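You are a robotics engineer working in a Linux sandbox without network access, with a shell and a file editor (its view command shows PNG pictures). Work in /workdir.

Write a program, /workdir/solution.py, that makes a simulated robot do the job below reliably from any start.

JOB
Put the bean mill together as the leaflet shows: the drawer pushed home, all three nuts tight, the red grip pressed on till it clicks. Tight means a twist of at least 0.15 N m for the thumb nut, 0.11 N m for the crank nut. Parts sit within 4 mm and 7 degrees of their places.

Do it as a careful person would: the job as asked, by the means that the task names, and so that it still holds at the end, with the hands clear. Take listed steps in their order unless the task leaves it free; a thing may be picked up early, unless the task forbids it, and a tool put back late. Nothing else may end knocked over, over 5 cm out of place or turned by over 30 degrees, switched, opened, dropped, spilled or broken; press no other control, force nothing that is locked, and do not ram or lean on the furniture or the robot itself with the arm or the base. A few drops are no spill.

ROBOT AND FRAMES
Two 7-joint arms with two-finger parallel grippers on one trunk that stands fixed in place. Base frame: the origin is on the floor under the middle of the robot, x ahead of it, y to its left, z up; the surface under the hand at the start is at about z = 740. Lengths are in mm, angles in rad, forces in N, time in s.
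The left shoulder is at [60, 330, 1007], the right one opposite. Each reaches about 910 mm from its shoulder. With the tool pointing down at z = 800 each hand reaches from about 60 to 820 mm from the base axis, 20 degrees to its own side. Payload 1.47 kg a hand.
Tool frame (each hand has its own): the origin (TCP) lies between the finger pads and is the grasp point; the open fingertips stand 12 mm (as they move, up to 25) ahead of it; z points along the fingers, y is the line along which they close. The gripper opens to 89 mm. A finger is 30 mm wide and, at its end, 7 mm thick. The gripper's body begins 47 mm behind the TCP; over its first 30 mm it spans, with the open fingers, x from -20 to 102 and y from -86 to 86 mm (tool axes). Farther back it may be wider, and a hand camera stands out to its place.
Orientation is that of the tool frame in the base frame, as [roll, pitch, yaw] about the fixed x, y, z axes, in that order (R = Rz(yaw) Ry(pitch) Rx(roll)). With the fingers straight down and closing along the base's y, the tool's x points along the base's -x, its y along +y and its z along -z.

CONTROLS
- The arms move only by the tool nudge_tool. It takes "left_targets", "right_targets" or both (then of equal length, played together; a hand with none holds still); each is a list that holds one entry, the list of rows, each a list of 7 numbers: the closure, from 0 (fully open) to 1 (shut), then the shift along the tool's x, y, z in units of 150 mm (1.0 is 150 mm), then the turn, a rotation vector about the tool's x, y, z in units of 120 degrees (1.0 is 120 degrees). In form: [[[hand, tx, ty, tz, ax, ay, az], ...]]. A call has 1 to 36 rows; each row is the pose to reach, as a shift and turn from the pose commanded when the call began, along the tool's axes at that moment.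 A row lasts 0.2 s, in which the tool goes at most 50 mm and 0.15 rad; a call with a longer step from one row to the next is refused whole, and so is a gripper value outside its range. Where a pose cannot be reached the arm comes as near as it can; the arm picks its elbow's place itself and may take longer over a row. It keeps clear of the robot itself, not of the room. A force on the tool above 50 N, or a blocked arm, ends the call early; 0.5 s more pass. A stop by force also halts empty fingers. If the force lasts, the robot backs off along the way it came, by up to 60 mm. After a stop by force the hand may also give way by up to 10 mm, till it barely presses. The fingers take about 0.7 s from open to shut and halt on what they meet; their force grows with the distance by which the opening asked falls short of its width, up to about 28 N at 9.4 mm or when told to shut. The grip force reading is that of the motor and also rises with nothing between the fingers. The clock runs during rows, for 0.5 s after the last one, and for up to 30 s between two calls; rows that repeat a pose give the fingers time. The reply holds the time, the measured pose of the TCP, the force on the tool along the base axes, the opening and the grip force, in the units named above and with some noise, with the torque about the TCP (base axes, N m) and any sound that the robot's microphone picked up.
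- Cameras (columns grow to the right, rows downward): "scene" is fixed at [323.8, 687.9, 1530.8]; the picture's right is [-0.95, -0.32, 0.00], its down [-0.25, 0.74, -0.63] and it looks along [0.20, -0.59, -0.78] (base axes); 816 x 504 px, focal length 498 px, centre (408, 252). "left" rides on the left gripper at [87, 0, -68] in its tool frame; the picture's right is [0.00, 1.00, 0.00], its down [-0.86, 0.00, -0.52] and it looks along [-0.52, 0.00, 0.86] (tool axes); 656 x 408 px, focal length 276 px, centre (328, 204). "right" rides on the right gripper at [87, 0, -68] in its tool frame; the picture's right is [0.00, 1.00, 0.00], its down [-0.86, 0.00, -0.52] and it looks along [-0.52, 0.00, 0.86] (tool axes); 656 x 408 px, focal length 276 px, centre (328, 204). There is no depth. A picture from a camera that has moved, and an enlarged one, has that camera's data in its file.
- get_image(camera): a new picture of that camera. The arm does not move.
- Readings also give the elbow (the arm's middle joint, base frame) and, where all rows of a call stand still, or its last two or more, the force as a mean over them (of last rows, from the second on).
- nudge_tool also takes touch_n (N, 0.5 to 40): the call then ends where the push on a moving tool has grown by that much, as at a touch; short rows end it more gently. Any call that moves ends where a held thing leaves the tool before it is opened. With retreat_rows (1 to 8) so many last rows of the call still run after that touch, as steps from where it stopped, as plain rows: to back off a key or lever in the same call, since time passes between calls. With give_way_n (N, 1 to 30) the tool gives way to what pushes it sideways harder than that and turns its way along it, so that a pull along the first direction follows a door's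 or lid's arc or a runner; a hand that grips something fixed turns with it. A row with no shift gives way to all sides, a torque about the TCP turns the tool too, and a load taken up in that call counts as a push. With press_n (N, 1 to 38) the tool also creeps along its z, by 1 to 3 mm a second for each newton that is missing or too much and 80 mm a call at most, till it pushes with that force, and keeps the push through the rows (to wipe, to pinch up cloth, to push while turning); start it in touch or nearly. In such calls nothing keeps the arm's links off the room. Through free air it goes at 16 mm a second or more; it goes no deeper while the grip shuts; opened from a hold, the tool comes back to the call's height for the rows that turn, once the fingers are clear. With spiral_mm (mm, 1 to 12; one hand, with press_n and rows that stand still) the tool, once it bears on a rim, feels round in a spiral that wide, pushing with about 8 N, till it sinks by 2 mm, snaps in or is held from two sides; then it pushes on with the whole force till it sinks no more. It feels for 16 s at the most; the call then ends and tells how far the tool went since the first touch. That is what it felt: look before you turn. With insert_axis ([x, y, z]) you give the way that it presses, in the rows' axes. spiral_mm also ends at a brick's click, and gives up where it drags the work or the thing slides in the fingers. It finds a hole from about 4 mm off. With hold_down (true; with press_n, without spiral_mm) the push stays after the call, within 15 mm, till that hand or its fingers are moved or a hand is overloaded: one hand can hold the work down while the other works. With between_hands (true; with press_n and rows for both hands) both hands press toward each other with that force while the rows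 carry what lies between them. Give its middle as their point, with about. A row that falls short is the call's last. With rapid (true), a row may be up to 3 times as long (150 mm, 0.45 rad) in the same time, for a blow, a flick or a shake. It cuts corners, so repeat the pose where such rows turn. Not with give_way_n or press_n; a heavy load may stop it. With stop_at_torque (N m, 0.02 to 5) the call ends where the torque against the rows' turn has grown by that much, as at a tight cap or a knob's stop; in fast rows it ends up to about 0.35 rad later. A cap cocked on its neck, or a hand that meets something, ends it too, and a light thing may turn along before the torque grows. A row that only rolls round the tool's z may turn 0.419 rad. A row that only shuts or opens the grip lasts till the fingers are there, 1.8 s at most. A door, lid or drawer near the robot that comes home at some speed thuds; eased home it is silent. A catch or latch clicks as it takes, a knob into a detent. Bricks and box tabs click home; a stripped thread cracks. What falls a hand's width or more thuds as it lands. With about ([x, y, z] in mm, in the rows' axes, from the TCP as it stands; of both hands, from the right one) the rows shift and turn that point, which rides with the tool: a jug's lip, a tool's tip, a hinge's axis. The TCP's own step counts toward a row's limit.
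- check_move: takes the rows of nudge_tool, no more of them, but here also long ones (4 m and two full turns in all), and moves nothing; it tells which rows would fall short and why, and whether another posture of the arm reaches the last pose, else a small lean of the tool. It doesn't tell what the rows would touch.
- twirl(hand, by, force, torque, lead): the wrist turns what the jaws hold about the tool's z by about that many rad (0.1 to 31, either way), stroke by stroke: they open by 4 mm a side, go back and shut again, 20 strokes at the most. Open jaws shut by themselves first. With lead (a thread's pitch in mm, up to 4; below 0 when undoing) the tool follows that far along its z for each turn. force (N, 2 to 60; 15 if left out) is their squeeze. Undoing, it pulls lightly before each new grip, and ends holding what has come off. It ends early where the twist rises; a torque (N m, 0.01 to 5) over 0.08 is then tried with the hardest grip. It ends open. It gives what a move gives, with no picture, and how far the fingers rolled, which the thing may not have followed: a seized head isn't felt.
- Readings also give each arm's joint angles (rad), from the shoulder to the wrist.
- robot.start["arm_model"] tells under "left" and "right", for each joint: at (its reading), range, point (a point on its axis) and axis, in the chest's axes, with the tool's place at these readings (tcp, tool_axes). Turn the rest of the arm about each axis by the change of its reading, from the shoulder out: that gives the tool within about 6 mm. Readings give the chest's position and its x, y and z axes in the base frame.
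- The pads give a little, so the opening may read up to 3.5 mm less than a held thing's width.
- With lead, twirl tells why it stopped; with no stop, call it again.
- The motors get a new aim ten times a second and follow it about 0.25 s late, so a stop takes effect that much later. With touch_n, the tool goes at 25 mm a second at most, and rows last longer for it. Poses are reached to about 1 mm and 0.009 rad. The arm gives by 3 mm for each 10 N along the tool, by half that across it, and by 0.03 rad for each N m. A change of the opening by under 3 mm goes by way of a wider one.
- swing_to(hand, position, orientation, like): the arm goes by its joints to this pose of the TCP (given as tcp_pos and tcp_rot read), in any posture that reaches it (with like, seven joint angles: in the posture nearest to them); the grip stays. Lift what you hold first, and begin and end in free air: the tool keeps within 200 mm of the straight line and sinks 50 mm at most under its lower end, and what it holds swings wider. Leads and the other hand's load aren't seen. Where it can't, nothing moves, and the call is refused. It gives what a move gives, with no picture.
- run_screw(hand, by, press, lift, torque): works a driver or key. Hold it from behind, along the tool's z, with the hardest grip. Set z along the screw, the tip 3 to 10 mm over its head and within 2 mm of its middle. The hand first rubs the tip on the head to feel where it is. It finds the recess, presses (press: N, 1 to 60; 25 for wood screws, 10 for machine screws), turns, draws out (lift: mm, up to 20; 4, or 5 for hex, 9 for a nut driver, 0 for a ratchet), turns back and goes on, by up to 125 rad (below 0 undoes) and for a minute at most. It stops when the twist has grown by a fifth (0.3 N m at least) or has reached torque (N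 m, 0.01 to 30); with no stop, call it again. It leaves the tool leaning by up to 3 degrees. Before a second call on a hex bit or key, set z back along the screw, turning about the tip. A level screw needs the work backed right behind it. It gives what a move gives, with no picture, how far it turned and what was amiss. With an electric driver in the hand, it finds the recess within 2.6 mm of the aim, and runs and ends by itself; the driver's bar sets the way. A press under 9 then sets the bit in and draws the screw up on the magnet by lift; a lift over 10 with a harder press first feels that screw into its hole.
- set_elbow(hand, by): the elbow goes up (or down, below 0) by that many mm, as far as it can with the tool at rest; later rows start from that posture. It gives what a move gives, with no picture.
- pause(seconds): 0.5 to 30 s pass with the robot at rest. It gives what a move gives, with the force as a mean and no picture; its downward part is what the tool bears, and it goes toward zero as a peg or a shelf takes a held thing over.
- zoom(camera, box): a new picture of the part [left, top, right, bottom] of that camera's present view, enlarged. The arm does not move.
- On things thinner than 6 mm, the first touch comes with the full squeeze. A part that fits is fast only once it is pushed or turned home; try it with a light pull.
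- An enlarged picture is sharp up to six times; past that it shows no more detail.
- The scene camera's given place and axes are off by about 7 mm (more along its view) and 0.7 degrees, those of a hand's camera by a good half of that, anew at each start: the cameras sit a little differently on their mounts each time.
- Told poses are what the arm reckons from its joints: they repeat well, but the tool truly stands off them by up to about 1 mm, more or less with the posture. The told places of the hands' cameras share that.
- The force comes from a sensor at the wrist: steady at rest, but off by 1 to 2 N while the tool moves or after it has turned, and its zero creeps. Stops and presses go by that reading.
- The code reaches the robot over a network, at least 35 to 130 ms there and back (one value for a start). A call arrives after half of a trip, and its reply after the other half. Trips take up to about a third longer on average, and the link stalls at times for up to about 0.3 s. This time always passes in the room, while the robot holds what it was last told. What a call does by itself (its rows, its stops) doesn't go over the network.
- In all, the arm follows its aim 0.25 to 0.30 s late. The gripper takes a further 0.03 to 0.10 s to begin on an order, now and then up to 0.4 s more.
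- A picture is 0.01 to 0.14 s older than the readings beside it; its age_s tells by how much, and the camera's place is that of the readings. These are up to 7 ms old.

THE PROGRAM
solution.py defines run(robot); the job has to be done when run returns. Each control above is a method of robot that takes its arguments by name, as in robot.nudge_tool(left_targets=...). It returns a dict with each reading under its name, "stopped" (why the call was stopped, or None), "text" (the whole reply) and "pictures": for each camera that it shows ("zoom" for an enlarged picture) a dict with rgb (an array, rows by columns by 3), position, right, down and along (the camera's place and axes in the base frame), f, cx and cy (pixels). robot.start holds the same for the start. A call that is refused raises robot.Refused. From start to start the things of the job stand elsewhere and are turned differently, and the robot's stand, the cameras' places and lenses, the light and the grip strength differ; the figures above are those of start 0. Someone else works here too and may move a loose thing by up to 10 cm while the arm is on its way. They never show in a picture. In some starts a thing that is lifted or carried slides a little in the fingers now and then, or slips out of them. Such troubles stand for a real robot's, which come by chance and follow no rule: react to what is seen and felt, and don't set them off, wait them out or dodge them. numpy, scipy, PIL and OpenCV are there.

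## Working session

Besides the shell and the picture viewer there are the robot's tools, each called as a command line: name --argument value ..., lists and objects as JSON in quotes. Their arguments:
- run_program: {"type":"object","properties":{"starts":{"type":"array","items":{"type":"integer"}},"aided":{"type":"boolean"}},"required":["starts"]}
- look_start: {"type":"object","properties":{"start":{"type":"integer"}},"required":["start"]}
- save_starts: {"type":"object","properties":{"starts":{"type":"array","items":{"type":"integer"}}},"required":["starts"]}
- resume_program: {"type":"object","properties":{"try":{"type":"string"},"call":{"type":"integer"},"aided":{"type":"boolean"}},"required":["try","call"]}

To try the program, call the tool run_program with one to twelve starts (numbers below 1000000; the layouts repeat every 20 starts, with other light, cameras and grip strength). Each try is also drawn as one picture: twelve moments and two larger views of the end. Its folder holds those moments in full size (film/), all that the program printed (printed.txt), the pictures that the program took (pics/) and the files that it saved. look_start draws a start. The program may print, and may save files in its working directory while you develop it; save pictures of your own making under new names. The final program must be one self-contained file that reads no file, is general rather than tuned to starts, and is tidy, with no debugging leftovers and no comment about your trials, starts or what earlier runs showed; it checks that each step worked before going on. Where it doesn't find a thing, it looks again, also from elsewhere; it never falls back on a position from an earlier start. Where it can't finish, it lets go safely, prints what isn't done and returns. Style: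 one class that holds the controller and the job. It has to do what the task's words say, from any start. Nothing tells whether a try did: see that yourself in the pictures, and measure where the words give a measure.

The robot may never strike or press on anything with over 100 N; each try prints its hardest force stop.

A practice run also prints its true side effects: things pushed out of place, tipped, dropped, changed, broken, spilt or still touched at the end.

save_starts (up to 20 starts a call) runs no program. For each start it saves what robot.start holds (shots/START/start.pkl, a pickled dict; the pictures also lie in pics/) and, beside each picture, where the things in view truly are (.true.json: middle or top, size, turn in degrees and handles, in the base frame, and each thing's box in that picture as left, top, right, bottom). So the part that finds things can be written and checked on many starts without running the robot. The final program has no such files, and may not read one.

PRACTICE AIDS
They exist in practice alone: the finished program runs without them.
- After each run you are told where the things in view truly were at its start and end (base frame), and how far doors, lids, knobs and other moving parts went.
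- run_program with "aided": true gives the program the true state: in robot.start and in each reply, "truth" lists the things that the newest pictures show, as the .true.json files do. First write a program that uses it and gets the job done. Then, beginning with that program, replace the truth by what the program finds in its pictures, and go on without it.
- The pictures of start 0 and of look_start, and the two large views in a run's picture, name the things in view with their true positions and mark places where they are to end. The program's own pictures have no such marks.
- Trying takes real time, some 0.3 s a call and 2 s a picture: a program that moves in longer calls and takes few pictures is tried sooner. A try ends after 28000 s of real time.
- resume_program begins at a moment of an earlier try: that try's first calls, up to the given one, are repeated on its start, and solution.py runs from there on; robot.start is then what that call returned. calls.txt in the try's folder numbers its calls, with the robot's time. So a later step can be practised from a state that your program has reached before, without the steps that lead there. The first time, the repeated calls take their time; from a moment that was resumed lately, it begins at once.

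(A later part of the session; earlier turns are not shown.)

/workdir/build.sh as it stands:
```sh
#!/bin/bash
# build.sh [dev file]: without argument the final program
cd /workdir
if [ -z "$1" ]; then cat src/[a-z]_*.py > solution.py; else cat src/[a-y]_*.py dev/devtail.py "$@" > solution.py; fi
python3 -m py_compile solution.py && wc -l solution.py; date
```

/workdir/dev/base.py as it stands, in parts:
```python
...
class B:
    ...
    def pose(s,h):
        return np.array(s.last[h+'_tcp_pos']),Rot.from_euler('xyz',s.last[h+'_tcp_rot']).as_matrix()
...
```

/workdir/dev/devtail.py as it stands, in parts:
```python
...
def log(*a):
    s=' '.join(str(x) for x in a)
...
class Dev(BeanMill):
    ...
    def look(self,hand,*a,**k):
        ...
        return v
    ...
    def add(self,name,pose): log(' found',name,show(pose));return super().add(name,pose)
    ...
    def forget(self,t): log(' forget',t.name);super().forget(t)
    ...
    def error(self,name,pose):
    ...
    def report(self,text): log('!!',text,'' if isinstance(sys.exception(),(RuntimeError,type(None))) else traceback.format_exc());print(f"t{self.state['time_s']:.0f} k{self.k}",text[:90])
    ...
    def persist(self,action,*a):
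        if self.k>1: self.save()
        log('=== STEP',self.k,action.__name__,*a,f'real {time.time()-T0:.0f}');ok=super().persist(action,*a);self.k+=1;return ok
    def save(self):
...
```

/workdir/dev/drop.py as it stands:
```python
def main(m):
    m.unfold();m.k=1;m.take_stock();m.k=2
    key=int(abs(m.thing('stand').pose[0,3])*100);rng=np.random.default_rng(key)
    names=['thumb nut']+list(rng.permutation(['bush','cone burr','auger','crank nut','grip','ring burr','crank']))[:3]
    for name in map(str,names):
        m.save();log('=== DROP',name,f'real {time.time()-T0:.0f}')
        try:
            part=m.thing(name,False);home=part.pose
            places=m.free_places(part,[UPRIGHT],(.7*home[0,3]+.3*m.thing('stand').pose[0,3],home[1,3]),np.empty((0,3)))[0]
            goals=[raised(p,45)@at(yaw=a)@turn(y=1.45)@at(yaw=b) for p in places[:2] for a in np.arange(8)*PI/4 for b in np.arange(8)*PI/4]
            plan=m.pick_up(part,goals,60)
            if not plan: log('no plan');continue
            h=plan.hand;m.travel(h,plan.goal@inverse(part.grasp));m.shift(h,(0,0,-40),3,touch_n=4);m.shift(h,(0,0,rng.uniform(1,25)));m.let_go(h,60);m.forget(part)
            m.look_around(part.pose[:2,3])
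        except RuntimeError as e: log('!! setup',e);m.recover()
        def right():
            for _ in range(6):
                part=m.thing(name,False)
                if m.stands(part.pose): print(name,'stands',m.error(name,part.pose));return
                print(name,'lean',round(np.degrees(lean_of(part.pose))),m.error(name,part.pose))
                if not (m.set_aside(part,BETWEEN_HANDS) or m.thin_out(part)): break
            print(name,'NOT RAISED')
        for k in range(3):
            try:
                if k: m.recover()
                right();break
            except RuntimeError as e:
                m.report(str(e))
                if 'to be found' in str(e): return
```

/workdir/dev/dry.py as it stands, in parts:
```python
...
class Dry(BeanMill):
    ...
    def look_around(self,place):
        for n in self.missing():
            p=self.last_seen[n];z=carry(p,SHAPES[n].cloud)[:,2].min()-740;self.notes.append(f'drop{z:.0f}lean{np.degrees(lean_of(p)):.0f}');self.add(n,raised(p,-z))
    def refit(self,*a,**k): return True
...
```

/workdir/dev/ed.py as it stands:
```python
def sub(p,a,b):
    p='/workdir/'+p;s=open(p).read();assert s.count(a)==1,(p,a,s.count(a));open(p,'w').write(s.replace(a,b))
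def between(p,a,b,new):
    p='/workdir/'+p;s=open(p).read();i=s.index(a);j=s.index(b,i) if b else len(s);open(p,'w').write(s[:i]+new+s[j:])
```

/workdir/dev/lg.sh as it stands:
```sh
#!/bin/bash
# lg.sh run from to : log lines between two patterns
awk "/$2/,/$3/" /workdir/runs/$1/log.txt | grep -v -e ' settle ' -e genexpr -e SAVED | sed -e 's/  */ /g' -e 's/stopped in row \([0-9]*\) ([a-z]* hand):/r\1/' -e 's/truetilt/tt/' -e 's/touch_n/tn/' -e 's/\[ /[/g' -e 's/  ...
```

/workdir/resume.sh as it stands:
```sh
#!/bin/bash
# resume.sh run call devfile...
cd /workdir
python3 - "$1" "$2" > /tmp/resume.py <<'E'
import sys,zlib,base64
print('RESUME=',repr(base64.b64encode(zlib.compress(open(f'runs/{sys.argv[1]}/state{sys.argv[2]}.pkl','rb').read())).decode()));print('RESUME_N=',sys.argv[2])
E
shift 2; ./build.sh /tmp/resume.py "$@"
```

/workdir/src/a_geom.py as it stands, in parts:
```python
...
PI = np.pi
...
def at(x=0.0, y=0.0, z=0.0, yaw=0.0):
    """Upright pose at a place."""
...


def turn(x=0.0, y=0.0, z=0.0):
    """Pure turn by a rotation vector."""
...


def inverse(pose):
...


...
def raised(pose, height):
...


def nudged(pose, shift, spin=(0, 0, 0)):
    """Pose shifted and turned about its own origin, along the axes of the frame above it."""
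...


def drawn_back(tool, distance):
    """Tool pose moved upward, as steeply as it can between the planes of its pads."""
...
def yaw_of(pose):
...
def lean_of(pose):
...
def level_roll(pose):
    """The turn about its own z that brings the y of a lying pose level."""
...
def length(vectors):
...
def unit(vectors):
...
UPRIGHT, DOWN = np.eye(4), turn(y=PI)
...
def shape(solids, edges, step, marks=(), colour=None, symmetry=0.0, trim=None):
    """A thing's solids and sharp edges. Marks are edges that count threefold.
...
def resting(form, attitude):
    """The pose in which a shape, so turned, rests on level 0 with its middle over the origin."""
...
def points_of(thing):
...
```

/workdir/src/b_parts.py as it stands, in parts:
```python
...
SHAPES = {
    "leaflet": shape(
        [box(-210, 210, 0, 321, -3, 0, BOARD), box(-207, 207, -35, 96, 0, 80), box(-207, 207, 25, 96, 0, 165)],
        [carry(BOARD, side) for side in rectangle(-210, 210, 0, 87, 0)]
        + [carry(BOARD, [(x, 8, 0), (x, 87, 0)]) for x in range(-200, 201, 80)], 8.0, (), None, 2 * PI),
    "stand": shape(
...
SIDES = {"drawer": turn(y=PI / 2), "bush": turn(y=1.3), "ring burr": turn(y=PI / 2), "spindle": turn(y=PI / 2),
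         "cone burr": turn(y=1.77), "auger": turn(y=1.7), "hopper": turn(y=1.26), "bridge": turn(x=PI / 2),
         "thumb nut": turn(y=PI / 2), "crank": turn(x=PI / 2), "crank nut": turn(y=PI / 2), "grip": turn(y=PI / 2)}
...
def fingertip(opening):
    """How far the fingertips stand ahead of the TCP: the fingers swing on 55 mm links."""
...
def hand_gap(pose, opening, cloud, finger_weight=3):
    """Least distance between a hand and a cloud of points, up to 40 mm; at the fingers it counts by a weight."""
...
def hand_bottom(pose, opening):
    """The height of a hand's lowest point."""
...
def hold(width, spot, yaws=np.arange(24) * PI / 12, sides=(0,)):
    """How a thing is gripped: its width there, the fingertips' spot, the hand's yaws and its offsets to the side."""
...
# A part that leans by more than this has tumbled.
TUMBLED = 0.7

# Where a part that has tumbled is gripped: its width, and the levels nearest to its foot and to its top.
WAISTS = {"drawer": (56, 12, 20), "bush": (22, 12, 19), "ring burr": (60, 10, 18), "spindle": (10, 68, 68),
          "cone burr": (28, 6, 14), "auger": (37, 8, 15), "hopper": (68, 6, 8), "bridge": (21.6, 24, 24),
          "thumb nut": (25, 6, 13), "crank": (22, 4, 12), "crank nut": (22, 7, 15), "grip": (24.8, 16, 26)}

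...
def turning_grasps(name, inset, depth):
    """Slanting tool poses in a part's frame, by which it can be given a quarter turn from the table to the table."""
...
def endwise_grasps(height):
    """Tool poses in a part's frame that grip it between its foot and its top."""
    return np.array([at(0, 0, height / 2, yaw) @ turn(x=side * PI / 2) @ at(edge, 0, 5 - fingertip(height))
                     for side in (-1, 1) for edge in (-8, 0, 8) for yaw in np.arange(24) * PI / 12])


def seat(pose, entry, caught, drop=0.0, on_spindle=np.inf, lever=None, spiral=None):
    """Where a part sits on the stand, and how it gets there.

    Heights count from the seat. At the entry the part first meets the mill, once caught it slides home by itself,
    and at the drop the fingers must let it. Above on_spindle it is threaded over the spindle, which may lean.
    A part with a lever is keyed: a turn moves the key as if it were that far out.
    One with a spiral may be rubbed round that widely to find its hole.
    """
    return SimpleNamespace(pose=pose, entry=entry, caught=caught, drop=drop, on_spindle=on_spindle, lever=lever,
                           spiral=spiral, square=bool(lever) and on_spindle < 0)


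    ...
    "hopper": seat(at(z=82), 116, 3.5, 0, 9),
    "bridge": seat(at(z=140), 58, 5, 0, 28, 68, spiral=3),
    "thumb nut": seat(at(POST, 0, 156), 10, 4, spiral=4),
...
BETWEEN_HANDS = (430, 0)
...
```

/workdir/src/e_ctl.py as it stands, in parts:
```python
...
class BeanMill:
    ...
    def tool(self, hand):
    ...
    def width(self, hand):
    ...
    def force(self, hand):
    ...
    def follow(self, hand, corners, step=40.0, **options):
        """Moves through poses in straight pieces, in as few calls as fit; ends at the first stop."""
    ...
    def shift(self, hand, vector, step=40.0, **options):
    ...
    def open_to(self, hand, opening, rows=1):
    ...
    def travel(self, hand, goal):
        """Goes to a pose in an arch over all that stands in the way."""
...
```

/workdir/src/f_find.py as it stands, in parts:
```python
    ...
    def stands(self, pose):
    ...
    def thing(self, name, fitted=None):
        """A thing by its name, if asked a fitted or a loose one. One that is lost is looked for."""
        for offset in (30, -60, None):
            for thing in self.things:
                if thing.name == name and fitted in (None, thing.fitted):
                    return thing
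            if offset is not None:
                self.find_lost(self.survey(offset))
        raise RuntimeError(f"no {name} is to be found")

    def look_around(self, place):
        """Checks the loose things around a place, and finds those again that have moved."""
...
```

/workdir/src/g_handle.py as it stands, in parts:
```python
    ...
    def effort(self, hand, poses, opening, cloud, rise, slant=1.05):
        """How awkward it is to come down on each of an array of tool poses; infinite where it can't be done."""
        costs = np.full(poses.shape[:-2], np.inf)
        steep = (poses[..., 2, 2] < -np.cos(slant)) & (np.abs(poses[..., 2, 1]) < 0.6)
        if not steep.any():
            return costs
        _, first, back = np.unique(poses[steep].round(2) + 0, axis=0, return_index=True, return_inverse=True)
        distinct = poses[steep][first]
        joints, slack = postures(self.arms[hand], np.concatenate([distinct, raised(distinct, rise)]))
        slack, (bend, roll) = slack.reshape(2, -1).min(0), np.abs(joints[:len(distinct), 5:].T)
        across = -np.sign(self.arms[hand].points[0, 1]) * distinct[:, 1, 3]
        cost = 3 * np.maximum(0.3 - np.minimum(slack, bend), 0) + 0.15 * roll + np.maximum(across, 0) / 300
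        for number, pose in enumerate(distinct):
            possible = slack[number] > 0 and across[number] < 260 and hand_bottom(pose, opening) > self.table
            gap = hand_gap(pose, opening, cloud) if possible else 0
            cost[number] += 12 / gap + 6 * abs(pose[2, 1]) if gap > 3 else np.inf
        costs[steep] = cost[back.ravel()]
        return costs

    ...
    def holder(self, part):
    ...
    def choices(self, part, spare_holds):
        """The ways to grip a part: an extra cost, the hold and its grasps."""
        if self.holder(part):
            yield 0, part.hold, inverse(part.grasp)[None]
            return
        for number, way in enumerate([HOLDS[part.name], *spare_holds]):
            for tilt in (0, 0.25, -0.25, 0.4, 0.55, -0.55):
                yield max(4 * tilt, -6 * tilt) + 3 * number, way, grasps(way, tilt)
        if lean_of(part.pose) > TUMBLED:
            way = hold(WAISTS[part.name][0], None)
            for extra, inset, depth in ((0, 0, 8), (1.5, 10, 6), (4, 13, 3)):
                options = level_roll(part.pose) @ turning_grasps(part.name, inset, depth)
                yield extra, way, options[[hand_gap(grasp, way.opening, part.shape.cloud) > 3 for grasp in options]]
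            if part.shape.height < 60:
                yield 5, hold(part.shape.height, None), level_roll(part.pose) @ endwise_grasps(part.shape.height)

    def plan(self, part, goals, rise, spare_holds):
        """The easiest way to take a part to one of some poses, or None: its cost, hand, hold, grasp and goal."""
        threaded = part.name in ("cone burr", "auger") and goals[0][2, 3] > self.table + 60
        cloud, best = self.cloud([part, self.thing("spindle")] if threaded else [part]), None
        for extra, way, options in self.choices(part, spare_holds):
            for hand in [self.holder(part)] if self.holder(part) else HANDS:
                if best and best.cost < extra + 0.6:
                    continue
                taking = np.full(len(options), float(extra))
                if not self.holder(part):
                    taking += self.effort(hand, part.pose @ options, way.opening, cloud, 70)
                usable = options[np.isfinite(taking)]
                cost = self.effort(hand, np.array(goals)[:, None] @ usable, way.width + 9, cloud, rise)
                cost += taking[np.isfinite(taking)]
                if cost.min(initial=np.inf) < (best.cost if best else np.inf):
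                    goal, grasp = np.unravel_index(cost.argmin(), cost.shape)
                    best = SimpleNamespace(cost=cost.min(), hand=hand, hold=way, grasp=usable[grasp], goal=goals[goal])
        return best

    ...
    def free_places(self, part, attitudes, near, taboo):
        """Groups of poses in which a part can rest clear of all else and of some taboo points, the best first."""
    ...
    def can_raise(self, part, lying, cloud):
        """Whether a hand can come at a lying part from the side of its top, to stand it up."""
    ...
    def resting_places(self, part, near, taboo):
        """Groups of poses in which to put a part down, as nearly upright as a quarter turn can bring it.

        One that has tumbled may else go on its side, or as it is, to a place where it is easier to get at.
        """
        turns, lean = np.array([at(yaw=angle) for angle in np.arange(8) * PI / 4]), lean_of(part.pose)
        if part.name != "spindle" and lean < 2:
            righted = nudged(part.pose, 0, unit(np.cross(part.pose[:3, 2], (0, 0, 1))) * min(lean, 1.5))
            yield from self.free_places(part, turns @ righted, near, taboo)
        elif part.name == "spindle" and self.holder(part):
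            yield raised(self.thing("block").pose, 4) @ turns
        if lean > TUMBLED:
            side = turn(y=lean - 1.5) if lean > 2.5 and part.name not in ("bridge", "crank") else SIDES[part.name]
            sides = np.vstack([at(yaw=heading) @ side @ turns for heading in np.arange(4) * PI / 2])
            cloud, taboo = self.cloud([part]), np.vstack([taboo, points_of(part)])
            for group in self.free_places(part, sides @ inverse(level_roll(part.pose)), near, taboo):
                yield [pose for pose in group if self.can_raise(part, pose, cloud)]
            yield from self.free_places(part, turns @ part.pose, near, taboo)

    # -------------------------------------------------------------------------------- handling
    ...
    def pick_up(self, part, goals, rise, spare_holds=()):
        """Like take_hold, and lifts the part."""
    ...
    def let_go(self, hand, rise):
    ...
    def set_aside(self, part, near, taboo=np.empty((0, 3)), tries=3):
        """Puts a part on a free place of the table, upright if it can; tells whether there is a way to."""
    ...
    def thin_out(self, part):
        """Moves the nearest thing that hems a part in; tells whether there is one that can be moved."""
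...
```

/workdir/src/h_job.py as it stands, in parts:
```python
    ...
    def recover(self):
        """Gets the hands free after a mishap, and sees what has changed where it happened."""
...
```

```bash
cd /workdir; cat > /tmp/e2.py <<'E'
exec(open('/workdir/dev/ed.py').read())
sub('src/b_parts.py','68, spiral=3)','68, spiral=2)')
sub('src/b_parts.py','"bridge": (21.6, 24, 24)','"bridge": (21.6, 4, 4)')
sub('src/b_parts.py','"crank": (22, 4, 12)','"crank": (22, 2, 12)')
sub('src/b_parts.py','''TUMBLED = 0.7
''','''TUMBLED = 0.7

# These are not stood up, but tipped about their length till they settle by themselves.
BARS = ("bridge", "crank")
''')
between('src/g_handle.py','''            if part.shape.height < 60:''','''    def plan(''','''            height = part.shape.cloud[length(part.shape.cloud[:, :2]) < 50, 2].max()
            if height < 60:
                yield 5, hold(height, None), level_roll(part.pose) @ endwise_grasps(height)

''')
sub('src/g_handle.py','''        if part.name != "spindle" and lean < 2:
            righted = nudged(part.pose, 0, unit(np.cross(part.pose[:3, 2], (0, 0, 1))) * min(lean, 1.5))
            yield from self.free_places(part, turns @ righted, near, taboo)
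        elif part.name == "spindle" and self.holder(part):
            yield raised(self.thing("block").pose, 4) @ turns
        if lean > TUMBLED:
            side = turn(y=lean - 1.5) if lean > 2.5 and part.name not in ("bridge", "crank") else SIDES[part.name]
            sides = np.vstack([at(yaw=heading) @ side @ turns for heading in np.arange(4) * PI / 2])
            cloud, taboo = self.cloud([part]), np.vstack([taboo, points_of(part)])
            for group in self.free_places(part, sides @ inverse(level_roll(part.pose)), near, taboo):
                yield [pose for pose in group if self.can_raise(part, pose, cloud)]
            yield from self.free_places(part, turns @ part.pose, near, taboo)
''','''        if part.name in BARS and lean > TUMBLED:
            yield from self.free_places(part, turns @ part.pose @ turn(x=-np.copysign(0.8, part.pose[2, 1])), near, taboo)
        elif part.name != "spindle" and lean < 2:
            righted = nudged(part.pose, 0, unit(np.cross(part.pose[:3, 2], (0, 0, 1))) * min(lean, 1.5))
            yield from self.free_places(part, turns @ righted, near, taboo)
        elif part.name == "spindle" and self.holder(part):
            yield raised(self.thing("block").pose, 4) @ turns
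        cloud, taboo = self.cloud([part]), np.vstack([taboo, points_of(part)])
        if lean > TUMBLED and part.name not in BARS:
            side = turn(y=lean - 1.5) if lean > 2.5 else SIDES[part.name]
            sides = np.vstack([at(yaw=heading) @ side @ turns for heading in np.arange(4) * PI / 2])
            for group in self.free_places(part, sides @ inverse(level_roll(part.pose)), near, taboo):
                yield [pose for pose in group if self.can_raise(part, pose, cloud)]
        if lean > TUMBLED:
            yield from self.free_places(part, turns @ part.pose, near, taboo)
''')
sub('src/g_handle.py','(np.abs(poses[..., 2, 1]) < 0.6)','(np.abs(poses[..., 2, 1]) < 0.8)')
E
python3 /tmp/e2.py; cat dev/lib.py | head -20; grep -n level_roll src/*.py
```

```text
import glob,sys,pickle,time,json
sys.path.insert(0,'/workdir/dev')
for _f in sorted(glob.glob('/workdir/src/[a-y]_*.py')):
    pass
exec(compile(''.join(open(f).read() for f in sorted(glob.glob('/workdir/src/[a-y]_*.py'))),'/workdir/solution.py','exec'))
from mont import mont
np.set_printoptions(suppress=True,linewidth=200,precision=2)
def corr(x): return at(*x[:3])@turn(*x[3:6])
def rgb_of(v):
    M=np.array([[1/3,1,.5],[1/3,-1,.5],[1/3,0,-1]])
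    return np.clip(np.exp(v.channels@np.linalg.inv(M))-12,0,255)
def draw(v,things,others=(),crop=None,gam=.6):
    im=(255*(rgb_of(v)[...,::-1]/255.)**gam).astype(np.uint8).copy();P=[]
    for form,pose in things:
        for _,(p,t) in sighted(form,pose,[v]): P.append(project(v,carry(pose,p)))
    P=np.vstack(P) if P else np.zeros((0,2))
    if crop and len(P):
        c=(P.min(0)+P.max(0))/2;s=crop/((P.max(0)-P.min(0)).max()*1.2+10)
        A=np.array([[s,0,crop/2-s*c[0]],[0,s,crop/2-s*c[1]]]);im=cv2.warpAffine(im,A,(crop,crop),flags=cv2.INTER_CUBIC);P=P*s+A[:,2]
    elif crop: im=cv2.resize(im,(crop,crop*408//656))
src/a_geom.py:81:def level_roll(pose):
src/g_handle.py:42:                options = level_roll(part.pose) @ turning_grasps(part.name, inset, depth)
src/g_handle.py:46:                yield 5, hold(height, None), level_roll(part.pose) @ endwise_grasps(height)
src/g_handle.py:109:            for group in self.free_places(part, sides @ inverse(level_roll(part.pose)), near, taboo):
```

```bash
cd /workdir; python3 - <<'E'
exec(open('/workdir/dev/ed.py').read())
sub('dev/dry.py',";self.add(n,raised(p,-z))","""
            if n in BARS and lean_of(p)<2.7: p=at(*p[:2,3],740,yaw_of(p))@resting(SHAPES[n],UPRIGHT if lean_of(p)<1 else SIDES[n]);z=0
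            self.add(n,raised(p,-z))""")
E
cd dev; export OMP_NUM_THREADS=1; (python3 dry2.py 1 bridge 6 > /tmp/o1 2>&1 &  python3 dry2.py 2 crank 6 > /tmp/o2 2>&1; wait); cut -c1-260 /tmp/o1 /tmp/o2
```

```text
9 bridge 180 [330.  41.] [-0.  0.] room10 cpu16 ASIDE0 <<FAIL no hand can take the bridge to its place>>
10 bridge 90 [374. -79.] [-1.   0.1] room4 cpu4 bre:r1.57 drop0lean44 ASIDE64 bre:l
11 bridge 90 [442.  26.] [0.9 0.4] room18 cpu4 bre:l1.57 drop0lean44 ASIDE56 bre:l
9 bridge 90 [329. 124.] [ 0.9 -0.5] room8 cpu23 ASIDE0 tht:r ASIDE82 ASIDE0 <<FAIL no hand can take the bridge to its place>>
1 bridge 90 [483. -16.] [0.4 0.9] room26 cpu4 bre:r1.57 drop2lean44 ASIDE59 bre:l
19 bridge 90 [496. -42.] [0.5 0.9] room7 cpu4 bre:r1.57 drop4lean44 ASIDE59 bre:l
16 crank 90 [504. 180.] [-0.9 -0.4] room16 cpu3 crk:l1.30 drop0lean44 ASIDE209 crk:l
5 crank 90 [ 552. -299.] [-0.7  0.7] room8 cpu5 crk:r1.30 drop0lean44 ASIDE347 crk:r
5 crank 90 [ 589. -140.] [ 0.7 -0.7] room8 cpu4 crk:r1.30 drop0lean44 ASIDE239 crk:r
3 crank 90 [516. -46.] [-0.3 -0.9] room40 cpu3 crk:r1.30 drop0lean44 ASIDE96 crk:l
11 crank 90 [ 531. -199.] [ 0.1 -1. ] room33 cpu3 crk:r1.30 drop0lean44 ASIDE220 crk:l
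12 crank 180 [ 319. -111.] [0. 0.] room40 cpu12 crk:r3.04 drop3lean134 ASIDE98 crk:r1.57 drop0lean44 ASIDE39 crk:r
```

```bash
cd /workdir; cat > /tmp/e3.py <<'E'
exec(open('/workdir/dev/ed.py').read())
between('src/g_handle.py','''        if lean_of(part.pose) > TUMBLED:
            way = hold(WAISTS''','''    def plan(''','''        if lean_of(part.pose) > (2.3 if part.name in BARS else TUMBLED):
            way = hold(WAISTS[part.name][0], None)
            for extra, inset, depth in ((0, 0, 8), (1.5, 10, 6), (4, 13, 3)):
                options = level_roll(part.pose) @ turning_grasps(part.name, inset, depth)
                yield extra, way, options[[hand_gap(grasp, way.opening, part.shape.cloud) > 3 for grasp in options]]
        height = part.shape.cloud[length(part.shape.cloud[:, :2]) < 50, 2].max()
        if lean_of(part.pose) > TUMBLED and height < 60:
            yield 5, hold(height, None), level_roll(part.pose) @ endwise_grasps(height)

''')
sub('src/g_handle.py','''            yield from self.free_places(part, turns @ part.pose @ turn(x=-np.copysign(0.8, part.pose[2, 1])), near, taboo)
''','''            tipped = part.pose @ turn(x=-np.copysign(0.8, part.pose[2, 1]))
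            yield from self.free_places(part, turns @ tipped, near, taboo)
''')
between('src/b_parts.py','''    return np.array([at(0, 0, height / 2, yaw)''','''

def seat(''','''    return np.array([at(0, 0, height / 2, yaw) @ turn(x=side * PI / 2) @ at(edge, 0, 5 - fingertip(height))
                     for side in (-1, 1) for edge in (-8, 0, 8) for yaw in np.arange(24) * PI / 12])
''')
E
python3 /tmp/e3.py
cat > dev/x42.py <<'E'
def main(m):
    for name,roll in (('crank',1.35),('bridge',1.3),('crank',-1.5)):
        m.save();log('=== DROP',name,f'real {time.time()-T0:.0f}')
        try:
            part=m.thing(name,False)
            plan=m.pick_up(part,[at(400,-130,740,a) for a in (0,PI)],60);h=plan.hand
            g=plan.goal@turn(x=roll)@inverse(part.grasp);g=raised(g,748-hand_bottom(g,40))
            m.travel(h,g);m.let_go(h,30);m.forget(part);m.shift(h,(0,0,80))
            m.look_around(part.pose[:2,3])
        except RuntimeError as e: log('!! setup',e);m.recover()
        def right():
            for _ in range(6):
                part=m.thing(name,False)
                if m.stands(part.pose): print(name,'stands',m.error(name,part.pose));return
                print(name,'lean',round(np.degrees(lean_of(part.pose))),m.error(name,part.pose))
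                if not (m.set_aside(part,BETWEEN_HANDS) or m.thin_out(part)): break
            print(name,'NOT RAISED')
        for k in range(3):
            try:
                if k: m.recover()
                right();m.set_aside(m.thing(name),(560,-220) if name=='crank' else (600,-60));break
            except RuntimeError as e:
                m.report(str(e))
                if 'to be found' in str(e): return
E
./resume.sh 020_start95 210 dev/x42.py
```

```text
2098 solution.py
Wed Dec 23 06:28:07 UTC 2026
```

resume_program --try "020_start95" --call 210 --aided true

```text
start 95: the program ran to its end; ended at 913 s after 146 calls; force stops 0; side effects: none; picture: runs/024_start95/film.png
truly, at the start (base frame, mm): mill stand middle [521.0, 151.0, 823.0], turned -88.0 degrees; meal drawer middle [397.0, 345.0, 756.0], turned 167.0 degrees; bearing bush middle [648.0, 53.0, 750.0], turned 97.0 degrees; mill spindle middle [517.0, -10.0, 817.0], turned -117.0 degrees; cone burr middle [594.0, 338.0, 754.0], turned 47.0 degrees; ring burr middle [488.0, 321.0, 753.0], turned -180.0 degrees; feed auger middle [637.0, 136.0, 756.0], turned 138.0 degrees; bean hopper middle [627.0, 500.0, 769.0], turned 10.0 degrees; bearing bridge middle [387.0, 195.0, 755.0], turned -62.0 degrees; mill crank middle [532.0, -209.0, 752.0], turned -15.0 degrees; thumb nut middle [331.0, -22.0, 747.0], turned -32.0 degrees; thumb nut middle [643.0, -145.0, 747.0], turned 61.0 degrees; crank nut middle [383.0, 6.0, 748.0], turned -84.0 degrees; crank grip middle [484.0, -134.0, 757.0], turned 119.0 degrees; spindle block middle [506.0, -31.0, 752.0], turned -117.0 degrees; mill leaflet middle [780.0, 118.0, 873.0], turned -90.0 degrees
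truly, at the end (base frame, mm): mill stand middle [521.0, 151.0, 823.0], turned -88.0 degrees; meal drawer middle [515.0, 152.0, 771.0], turned -88.0 degrees; mill spindle middle [530.0, 152.0, 864.0], turned -89.0 degrees; cone burr middle [531.0, 153.0, 825.0], turned -1.0 degrees; ring burr middle [531.0, 152.0, 815.0], turned -89.0 degrees; feed auger middle [531.0, 153.0, 855.0], turned 91.0 degrees; bean hopper middle [532.0, 152.0, 851.0], turned 86.0 degrees; bearing bridge middle [600.0, -79.0, 755.0], turned -105.0 degrees; mill crank middle [560.0, -199.0, 752.0], turned 179.0 degrees; thumb nut middle [331.0, -22.0, 747.0], turned -32.0 degrees; thumb nut middle [643.0, -145.0, 747.0], turned 61.0 degrees; crank nut middle [383.0, 6.0, 748.0], turned -84.0 degrees; crank grip middle [483.0, -237.0, 752.0], turned 38.0 degrees; spindle block middle [507.0, -31.0, 752.0], turned -117.0 degrees; chilli dish middle [353.0, 590.0, 750.0], turned 90.0 degrees; mill leaflet middle [780.0, 118.0, 873.0], turned -90.0 degrees
crank stands  ERR [1.8 0.5 0. ] yaw -0 truetilt 0
bridge stands  ERR [2.  0.5 0. ] yaw 0 truetilt 0
crank lean 93  ERR [ 1.2  0.1 -0.3] yaw -1 truetilt 90
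crank stands  ERR [2.3 0.9 0. ] yaw -0 truetilt 0
```

```bash
cd /workdir; sed -i "s/(('crank',1.35),('bridge',1.3),('crank',-1.5))/(('bridge',-1.6),('bridge',1.65),('bridge',-1.5))/; s/at(400,-130,740,a)/at(370,-130,740,a)/" dev/x42.py; ./resume.sh 020_start95 210 dev/x42.py; dev/lg.sh 024_start95 'DROP' 'ZZZ' 170 | grep -v -e travel | tail -48 | head -28
```

```text
2098 solution.py
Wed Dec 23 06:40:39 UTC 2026
 #282 t694 hover r [599.6 -78.3 794.] w22.0 F[-0.4 -0.1 -2.] 
 #286 t698 set_aside r [599.8 -79.2 777.1] w22.0 F[-0.2 -0.3 -1.8] tn=5 
 #287 t701 set_aside r [600.1 -77.9 769.] w22.0 F[0.2 0. -2.3] tn=4 r9 TOUCH 
 #288 t702 open_to r [599.3 -78.5 768.9] w30.8 F[-0.2 0.1 -0.2] 
 #289 t703 let_go r [599.5 -78.9 819.2] w30.8 F[-0.1 0.1 -0.1] 
=== DROP crank real 370
 plan crank 0.1s right cost 0.9 tilt 0.00 goal [400. -130. 740.] yaw 0.0 lean 0.0
 fit crank in measure_part pics [22] ok 0.67 moved [-0.9 -1. 0.] [0. 0. 0.6] -> [472.7 -138.4 740.] yaw -37.2 lean 0.0 ERR [1.2 0.2 0.] yaw -0 tt 0
 #292 t710 close_on r [496.3 -156.1 795.3] w27.6 F[-0.8 1.1 0.] 
 #293 t712 close_on r [496.3 -157. 766.2] w27.6 F[0.1 0.1 -0.1] tn=6 
 #294 t713 open_to r [496.5 -157.3 766.2] w14.8 F[0.2 -0.1 -0.2] 
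 #295 t715 pick_up r [496.6 -157. 796.7] w14.8 F[-0.3 -0.1 -1.1] tn=14 
 #297 t723 open_to r [430.7 -103.6 823.4] w24.0 F[-1.2 -0.5 0.3] 
 #298 t724 let_go r [429.3 -73.7 825.1] w24.0 F[-1.2 -0.9 0.2] 
 forget crank
 #299 t725 main r [429.1 -73.8 905.6] w24.0 F[-1. -0.6 0.1] 
 fit crank nut in look_around pics [23, 24, 25] ok 0.29 moved [0. -0. 0.] [0. 0. 0.] -> [384.5 6.7 740.] yaw -0.0 lean 0.0 ERR [1.5 0.7 0.5] yaw -0 tt 0
 fit thumb nut in look_around pics [23, 24, 25] ok 0.42 moved [0. -0.2 0.] [0. 0. -0.] -> [332.9 -21.1 740.] yaw -0.0 lean 0.0 ERR [1.9 0.9 0.5] yaw -0 tt 0
 examine crank pics..28 guess [359.9 -68.6 751.] yaw 1.3 lean 90.0 -> 0.44 [361.2 -72.2 751.4] yaw 0.3 lean 92.8 ERR [1.2 0.1 -0.4] yaw -1 tt 90
 found crank [361.2 -72.2 751.6] yaw 0.3 lean 92.8
 plan crank 0.8s right cost 10.4 tilt 1.57 goal [450. -132.1 759.] yaw 135.3 lean 47.0
 fit crank in measure_part pics [29] ok 0.56 moved [-0.5 -0.6 0.] [-0. -0. 0.2] -> [360.7 -72.8 751.6] yaw 0.5 lean 92.8 ERR [0.8 -0.4 -0.3] yaw -0 tt 90
 #314 t789 close_on r [369.7 -80. 795.2] w26.4 F[-0.4 0.6 0.] 
 #315 t790 close_on r [368.3 -79.6 771.9] w26.4 F[-0.1 -0.1 0.] tn=6 
 #316 t791 open_to r [368.2 -79.8 772.] w12.0 F[-0.4 -0.4 0.5] 
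 #317 t793 pick_up r [368. -79.9 801.5] w12.0 F[0.3 0.2 -0.8] tn=14 
 fit crank in set_aside pics [30] SLID 0.56 moved [5. -1.9 -1.7] [0.5 -0.2 0.3] -> [455. -134.4 787.2] yaw 135.9 lean 46.6 ERR [3.4 -1.3 -1.6] yaw 1 tt 46
 #321 t808 hover r [433.1 -131.1 804.8] w12.0 F[1.5 -7.1 -0.1] 
```

resume_program --try "020_start95" --call 210 --aided true

```text
start 95: the program ran to its end; ended at 961 s after 158 calls; force stops 0; side effects: none; picture: runs/025_start95/film.png
truly, at the start (base frame, mm): mill stand middle [521.0, 151.0, 823.0], turned -88.0 degrees; meal drawer middle [397.0, 345.0, 756.0], turned 167.0 degrees; bearing bush middle [648.0, 53.0, 750.0], turned 97.0 degrees; mill spindle middle [517.0, -10.0, 817.0], turned -117.0 degrees; cone burr middle [594.0, 338.0, 754.0], turned 47.0 degrees; ring burr middle [488.0, 321.0, 753.0], turned -180.0 degrees; feed auger middle [637.0, 136.0, 756.0], turned 138.0 degrees; bean hopper middle [627.0, 500.0, 769.0], turned 10.0 degrees; bearing bridge middle [387.0, 195.0, 755.0], turned -62.0 degrees; mill crank middle [532.0, -209.0, 752.0], turned -15.0 degrees; thumb nut middle [331.0, -22.0, 747.0], turned -32.0 degrees; thumb nut middle [643.0, -145.0, 747.0], turned 61.0 degrees; crank nut middle [383.0, 6.0, 748.0], turned -84.0 degrees; crank grip middle [484.0, -134.0, 757.0], turned 119.0 degrees; spindle block middle [506.0, -31.0, 752.0], turned -117.0 degrees; mill leaflet middle [780.0, 118.0, 873.0], turned -90.0 degrees
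truly, at the end (base frame, mm): mill stand middle [521.0, 151.0, 823.0], turned -88.0 degrees; meal drawer middle [515.0, 152.0, 771.0], turned -88.0 degrees; mill spindle middle [530.0, 152.0, 864.0], turned -89.0 degrees; cone burr middle [531.0, 153.0, 825.0], turned -1.0 degrees; ring burr middle [531.0, 152.0, 815.0], turned -89.0 degrees; feed auger middle [531.0, 153.0, 855.0], turned 91.0 degrees; bean hopper middle [532.0, 152.0, 851.0], turned 86.0 degrees; bearing bridge middle [450.0, -20.0, 751.0], turned -87.0 degrees; mill crank middle [532.0, -209.0, 752.0], turned -15.0 degrees; thumb nut middle [331.0, -22.0, 747.0], turned -32.0 degrees; thumb nut middle [643.0, -145.0, 747.0], turned 61.0 degrees; crank nut middle [366.0, 167.0, 748.0], turned -129.0 degrees; crank grip middle [584.0, -156.0, 757.0], turned 164.0 degrees; spindle block middle [506.0, -32.0, 752.0], turned -117.0 degrees; mill leaflet middle [780.0, 118.0, 873.0], turned -90.0 degrees; chilli dish middle [353.0, 590.0, 750.0], turned 90.0 degrees
bridge lean 88  ERR [ 1.7 -0.4  0.8] yaw -0 truetilt 90
bridge lean 89  ERR [-2.8  3.5  0.4] yaw 0 truetilt 90
t655 k11 the fingers met something on the way to the bridge
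bridge lean 83  ERR [1.8 0.6 0.5] yaw 1 truetilt 90
bridge lean 89  ERR [-3.5  4.2  0.7] yaw -0 truetilt 90
bridge lean 83  ERR [4.1 0.8 6.6] yaw -0 truetilt 90
bridge lean 83  ERR [4.1 0.8 6.6] yaw -0 truetilt 90
bridge lean 83  ERR [4.1 0.8 6.6] yaw -0 truetilt 90
bridge NOT RAISED
Traceback (most recent call last):
  File "solution.py", line 2069, in run
    try: main(m)
         ~~~~^^^
  File "solution.py", line 2080, in main
    plan=m.pick_up(part,[at(370,-130,740,a) for a in (0,PI)],60);h=plan.hand
                                                                   ^^^^^^^^^
AttributeError: 'NoneType' object has no attribute 'hand'
```

```bash
cd /workdir; dev/lg.sh 025_start95 'DROP' 'ZZZ' 175 | grep -v -e travel -e look_around | sed -n '11,75p'
```

```text
 #221 t493 main r [376.9 -130.5 926.7] w30.8 F[-1.1 0. 0.9] 
 examine bridge pics..7 guess [373.5 -136.7 762.3] yaw 0.1 lean 91.7 -> 0.48 [376.5 -139.4 750.1] yaw 0.7 lean 88.3 ERR [1.7 -0.4 -0.4] yaw -0 tt 90
 found bridge [376.5 -139.4 751.3] yaw 0.7 lean 88.3
 plan bridge 0.8s right cost 11.5 tilt 1.57 goal [419.9 19.9 758.8] yaw 90.7 lean 42.4
 fit bridge in measure_part pics [8] ok 0.44 moved [0.2 -0.6 0.] [0. 0. -0.] -> [376.7 -140. 751.3] yaw 0.7 lean 88.3 ERR [1.9 -1. 0.8] yaw -0 tt 90
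 #236 t553 close_on r [390. -153.3 797.4] w44.4 F[-1.2 1.5 -0.2] 
 #237 t555 close_on r [389.8 -154.4 769.3] w44.4 F[-0.1 0. 0.] tn=6 
 #238 t556 open_to r [389.7 -154.3 769.6] w30.0 F[-0.1 0.4 0.5] 
 #239 t558 pick_up r [389.2 -154.4 800.1] w30.0 F[0. 0.1 -2.] tn=14 
 fit bridge in set_aside pics [9] SLID 0.55 moved [1. -2.6 -0.5] [0.8 1.3 -0.2] -> [420.8 17. 787.6] yaw 90.4 lean 43.4 ERR [0.1 -1.2 -0.5] yaw 0 tt 44
 #242 t572 hover r [415.5 35.9 806.6] w30.0 F[0.1 -0.7 -2.6] 
 #247 t577 set_aside r [415.9 35.6 790.4] w30.0 F[-0.1 0. -2.3] tn=5 
 #248 t581 set_aside r [415.4 35.5 773.7] w30.0 F[0. -0.4 0.] tn=4 r13 TOUCH 
 #249 t582 open_to r [415.4 35.6 774.] w38.4 F[0.9 0.2 1.5] 
 #250 t583 let_go r [378. 34.7 806.9] w38.8 F[0.2 0. -0.2] 
 forget bridge
 examine bridge pics..15 guess [431.5 21.2 751.] yaw 89.1 lean 90.0 -> 0.37 [429.2 24.7 750.5] yaw 89.3 lean 88.8 ERR [-2.8 3.5 -0.2] yaw 0 tt 90
 found bridge [429.2 24.7 751.1] yaw 89.3 lean 88.8
 plan bridge 0.7s left cost 11.7 tilt 1.57 goal [419.8 20.1 758.6] yaw 89.3 lean 43.0
 fit bridge in measure_part pics [16] ok 0.49 moved [-5.1 4.1 0.] [-0. -0. 0.1] -> [424.1 28.8 751.1] yaw 89.3 lean 88.8 ERR [3.1 -15.4 0.4] yaw 0 tt 90
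 #266 t654 close_on l [437.4 37. 792.4] w44.0 F[-0.5 0. 0.] 
 #267 t655 close_on l [439.5 36.8 778.5] w44.0 F[0. 0.2 0.4] tn=6 r5 TOUCH 
!! the fingers met something on the way to the bridge 
 #268 t656 free_hands l [439.3 37.6 794.5] w44.0 F[0.2 0.2 -0.3] 
 forget bridge
 examine bridge pics..22 guess [400.8 85.7 751.] yaw 90.2 lean 90.0 -> 0.36 [401.9 85.4 749.6] yaw 90.5 lean 82.8 ERR [1.8 0.6 0.5] yaw 1 tt 90
 found bridge [401.9 85.4 749.6] yaw 90.5 lean 82.8
 plan bridge 0.6s left cost 12.6 tilt 1.57 goal [421. 39.3 761.7] yaw 90.5 lean 37.0
 fit bridge in measure_part pics [23] ok 0.48 moved [-1.6 -0.5 0.] [0. 0. -0.2] -> [400.3 84.9 749.6] yaw 90.3 lean 82.8 ERR [0.2 0.1 0.5] yaw 0 tt 90
 #283 t720 close_on l [408.8 93. 799.2] w43.6 F[0.1 -0.3 -0.2] 
 #284 t721 close_on l [413. 93. 770.9] w43.6 F[0. 0. 0.1] tn=6 
 #285 t723 open_to l [412.7 93.1 771.3] w30.0 F[-1.1 0.9 1.7] 
 #286 t724 pick_up l [412.3 92.5 801.6] w30.0 F[0.1 0.1 -2.1] tn=14 
 fit bridge in set_aside pics [24] SLID 0.62 moved [-0.5 0.5 -1.] [-0.3 0.1 -0.6] -> [421.2 40.1 790.3] yaw 90.0 lean 37.4 ERR [-0.8 0.8 -1.8] yaw -3 tt 38
 #289 t736 hover l [414.6 46.8 811.1] w30.0 F[0. -0.6 -1.7] 
 #292 t739 set_aside l [414.5 46.4 793.7] w30.0 F[-0.1 -0.2 -2.] tn=5 
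 #293 t743 set_aside l [413.7 46.8 773.3] w30.0 F[0.1 0.8 -0.4] tn=4 r17 TOUCH 
 #294 t744 open_to l [413.9 46.5 773.8] w38.4 F[1.2 -0.1 2.] 
 #295 t746 let_go l [373.2 43.9 803.4] w38.4 F[0.3 0.2 -0.2] 
 forget bridge
 examine bridge pics..30 guess [435.8 39.5 751.] yaw 90.5 lean 90.0 -> 0.38 [432.5 43. 751.3] yaw 90.6 lean 89.2 ERR [-3.5 4.2 0.5] yaw -0 tt 90
 found bridge [432.5 43. 751.5] yaw 90.6 lean 89.2
 plan bridge 0.8s left cost 11.5 tilt 1.57 goal [419.7 -20.2 759.1] yaw 90.6 lean 43.4
 fit bridge in measure_part pics [31] ok 0.63 moved [2.3 -3.9 0.] [-0. -0. 0.2] -> [434.8 39.1 751.5] yaw 90.8 lean 89.2 ERR [-1.2 0.3 0.7] yaw -0 tt 90
 #311 t813 close_on l [449.7 29.7 798.7] w43.6 F[0.6 0.5 0.] 
 #312 t815 close_on l [449.5 29.8 768.5] w43.6 F[-0.3 0. 0.5] tn=6 
 #313 t816 open_to l [449.1 29.2 769.8] w30.0 F[0.7 -1.5 2.1] 
 #314 t818 pick_up l [449.7 30.1 798.9] w30.0 F[0.2 0.1 -2.] tn=14 
 fit bridge in set_aside pics [32] SLID 0.54 moved [-0.3 1.2 -0.6] [0.6 0.3 0.8] -> [419. -19.7 788.7] yaw 91.2 lean 43.8 ERR [-0.6 0.5 -0.4] yaw 0 tt 44
 #317 t829 hover l [416.8 -30.3 807.5] w30.0 F[0.2 -0.1 -1.8] 
 #319 t832 set_aside l [417. -31.5 791.8] w30.0 F[0. 0. -1.9] tn=5 
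 #320 t835 set_aside l [416.9 -31.3 775.3] w30.0 F[-0.3 0.3 -0.4] tn=4 r13 TOUCH 
 #321 t836 open_to l [416.9 -31.3 775.6] w38.8 F[0.6 0.3 1.6] 
 #322 t838 let_go l [380.1 -32.3 808.8] w38.8 F[0. 0.1 -0.2] 
 forget bridge
 examine bridge pics..38 guess [437.5 -20.5 751.] yaw 92.5 lean 90.0 -> 0.36 [439.2 -20. 752.7] yaw 92.9 lean 82.9 ERR [4.1 0.8 3.6] yaw -0 tt 90
 found bridge [439.2 -20. 755.8] yaw 92.9 lean 82.9
 plan bridge 0.3s None
 plan bridge 0.3s None
 plan bridge 0.3s None
 plan bridge 0.3s None
 plan bridge 0.3s None
 plan bridge 0.3s None
 plan block 0.2s None
 plan grip 0.4s right cost 0.8 tilt 0.00 goal [585.5 -155.2 740.] yaw 45.0 lean 0.0
```

```bash
cd /workdir; cat > dev/x43.py <<'E'
def let_go(self,hand,rise):
    part,self.held[hand]=self.held[hand],None
    def tr(s): self.look(hand,points_of(part),25);print(s,self.error(part.name,part.pose),self.force(hand))
    if lean_of(part.pose)>1.2:
        self.open_to(hand,self.width(hand)+9,2);self.follow(hand,[drawn_back(self.tool(hand),rise)],15);return
    tr('held');self.open_to(hand,self.width(hand)+9,2);tr('open')
    for k in range(4): self.follow(hand,[drawn_back(self.tool(hand),5)],2);tr('back')
    raise ValueError
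Dev.let_go=let_go
E
./resume.sh 020_start95 210 dev/x42.py dev/x43.py
```

```text
2107 solution.py
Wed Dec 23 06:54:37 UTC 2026
```

resume_program --try "020_start95" --call 210 --aided true

```text
start 95: the program ran to its end; ended at 690 s after 96 calls; force stops 0; side effects: none; picture: runs/026_start95/film.png
truly, at the start (base frame, mm): mill stand middle [521.0, 151.0, 823.0], turned -88.0 degrees; meal drawer middle [397.0, 345.0, 756.0], turned 167.0 degrees; bearing bush middle [648.0, 53.0, 750.0], turned 97.0 degrees; mill spindle middle [517.0, -10.0, 817.0], turned -117.0 degrees; cone burr middle [594.0, 338.0, 754.0], turned 47.0 degrees; ring burr middle [488.0, 321.0, 753.0], turned -180.0 degrees; feed auger middle [637.0, 136.0, 756.0], turned 138.0 degrees; bean hopper middle [627.0, 500.0, 769.0], turned 10.0 degrees; bearing bridge middle [387.0, 195.0, 755.0], turned -62.0 degrees; mill crank middle [532.0, -209.0, 752.0], turned -15.0 degrees; thumb nut middle [331.0, -22.0, 747.0], turned -32.0 degrees; thumb nut middle [643.0, -145.0, 747.0], turned 61.0 degrees; crank nut middle [383.0, 6.0, 748.0], turned -84.0 degrees; crank grip middle [484.0, -134.0, 757.0], turned 119.0 degrees; spindle block middle [506.0, -31.0, 752.0], turned -117.0 degrees; mill leaflet middle [780.0, 118.0, 873.0], turned -90.0 degrees
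truly, at the end (base frame, mm): mill stand middle [521.0, 151.0, 823.0], turned -88.0 degrees; meal drawer middle [515.0, 152.0, 771.0], turned -88.0 degrees; mill spindle middle [530.0, 152.0, 864.0], turned -89.0 degrees; cone burr middle [531.0, 153.0, 825.0], turned -1.0 degrees; ring burr middle [531.0, 152.0, 815.0], turned -89.0 degrees; feed auger middle [531.0, 153.0, 855.0], turned 91.0 degrees; bean hopper middle [532.0, 152.0, 851.0], turned 86.0 degrees; bearing bridge middle [446.0, 43.0, 751.0], turned 103.0 degrees; mill crank middle [532.0, -209.0, 752.0], turned -15.0 degrees; thumb nut middle [331.0, -22.0, 747.0], turned -32.0 degrees; thumb nut middle [643.0, -145.0, 747.0], turned 61.0 degrees; crank nut middle [383.0, 6.0, 748.0], turned -84.0 degrees; crank grip middle [484.0, -134.0, 757.0], turned 119.0 degrees; spindle block middle [506.0, -32.0, 752.0], turned -117.0 degrees; chilli dish middle [353.0, 590.0, 750.0], turned 90.0 degrees; mill leaflet middle [780.0, 118.0, 873.0], turned -90.0 degrees
bridge lean 89  ERR [1.6 0.6 0.4] yaw -0 truetilt 90
held  ERR [-0.8 -0.3 -0. ] yaw 0 truetilt 44 [-0.4 -0.5 -0.1]
open  ERR [-15.8  -3.3   9. ] yaw -1 truetilt 90 [ 0.7 -0.2  1.7]
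back  ERR [-15.8  -3.3   9. ] yaw -1 truetilt 90 [-0.4  0.2  0. ]
back  ERR [-15.8  -3.3   9. ] yaw -1 truetilt 90 [-0.1  0.1  0. ]
back  ERR [-15.8  -3.3   9. ] yaw -1 truetilt 90 [-0.1  0.2  0.2]
back  ERR [-15.8  -3.3   9. ] yaw -1 truetilt 90 [ 0.  -0.2  0.1]
t call last):
  File "solution.py", line 2069, in run
    try: main(m)
         ~~~~^^^
  File "solution.py", line 2095, in main
    right();m.set_aside(m.thing(name),(560,-220) if name=='crank' else (600,-60));break
    ~~~~~^^
  File "solution.py", line 2090, in right
    if not (m.set_aside(part,BETWEEN_HANDS) or m.thin_out(part)): break
            ~~~~~~~~~~~^^^^^^^^^^^^^^^^^^^^
  File "solution.py", line 1523, in set_aside
    self.let_go(hand, part.shape.height + 20)
    ~~~~~~~~~~~^^^^^^^^^^^^^^^^^^^^^^^^^^^^^^
  File "solution.py", line 2106, in let_go
    raise ValueError
ValueError
```

```bash
cd /workdir; for s in 86 95; do grep -B9 'did not close' runs/020_start$s/log.txt | sed -e 's/  */ /g' -e 's/\[ /[/g' | grep -v travel | cut -c1-190; done
```

```text
 plan bridge 1.7s None
 plan bridge 1.4s right cost 5.4 tilt 1.00 goal [470. -60. 751.] yaw 177.6 lean 0.0
 fit bridge in measure_part pics [195] ok 0.33 moved [-7.3 0.3 0. ] [-0. -0. 1.5] -> [458.7 0.6 754.1] yaw -88.8 lean 84.4 ERR [-7.2 0.2 4.5] yaw 1 truetilt 90
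 #626 t1765 close_on r [413.3 -0.9 804.6] w35.6 F[-0.7 -2. 1.9] 
 #627 t1767 close_on r [413.5 -0.2 770.6] w35.6 F[0.3 -0.4 0. ] touch_n=6 
 #628 t1769 open_to r [412.6 -0.4 770.1] w0.0 F[0.3 0.2 -0.5] stopped in row 2 (right hand): the held thing left the tool 
!! Trouble: the fingers did not close on the bridge. 
--
 fit bridge in look_around pics [196, 197, 198] ok 0.37 moved [5.7 -2.6 0. ] [-0. 0. -1.3] -> [464.4 -2. 754.1] yaw -90.2 lean 84.4 ERR [-4.5 -6. 4.5] yaw 3 truetilt 90
 plan bridge 1.6s None
 plan bridge 1.6s right cost 6.4 tilt 1.00 goal [410. -80. 751.] yaw -92.2 lean 0.0
 fit bridge in measure_part pics [199] ok 0.32 moved [-4.3 6.7 0. ] [-0. 0. 1.5] -> [460.1 4.7 754.1] yaw -88.7 lean 84.4 ERR [-8.8 0.3 4.5] yaw 4 truetilt 90
 #641 t1798 close_on r [415.1 3.9 804.5] w36.0 F[-0.4 0. -0.2] 
 #642 t1801 close_on r [414. 3.4 770.8] w36.0 F[0.2 -0.5 0.2] touch_n=6 
 #643 t1802 open_to r [414. 3.4 770.8] w0.0 F[0.1 -0.7 -0.1] 
!! Trouble: the fingers did not close on the bridge. 
```

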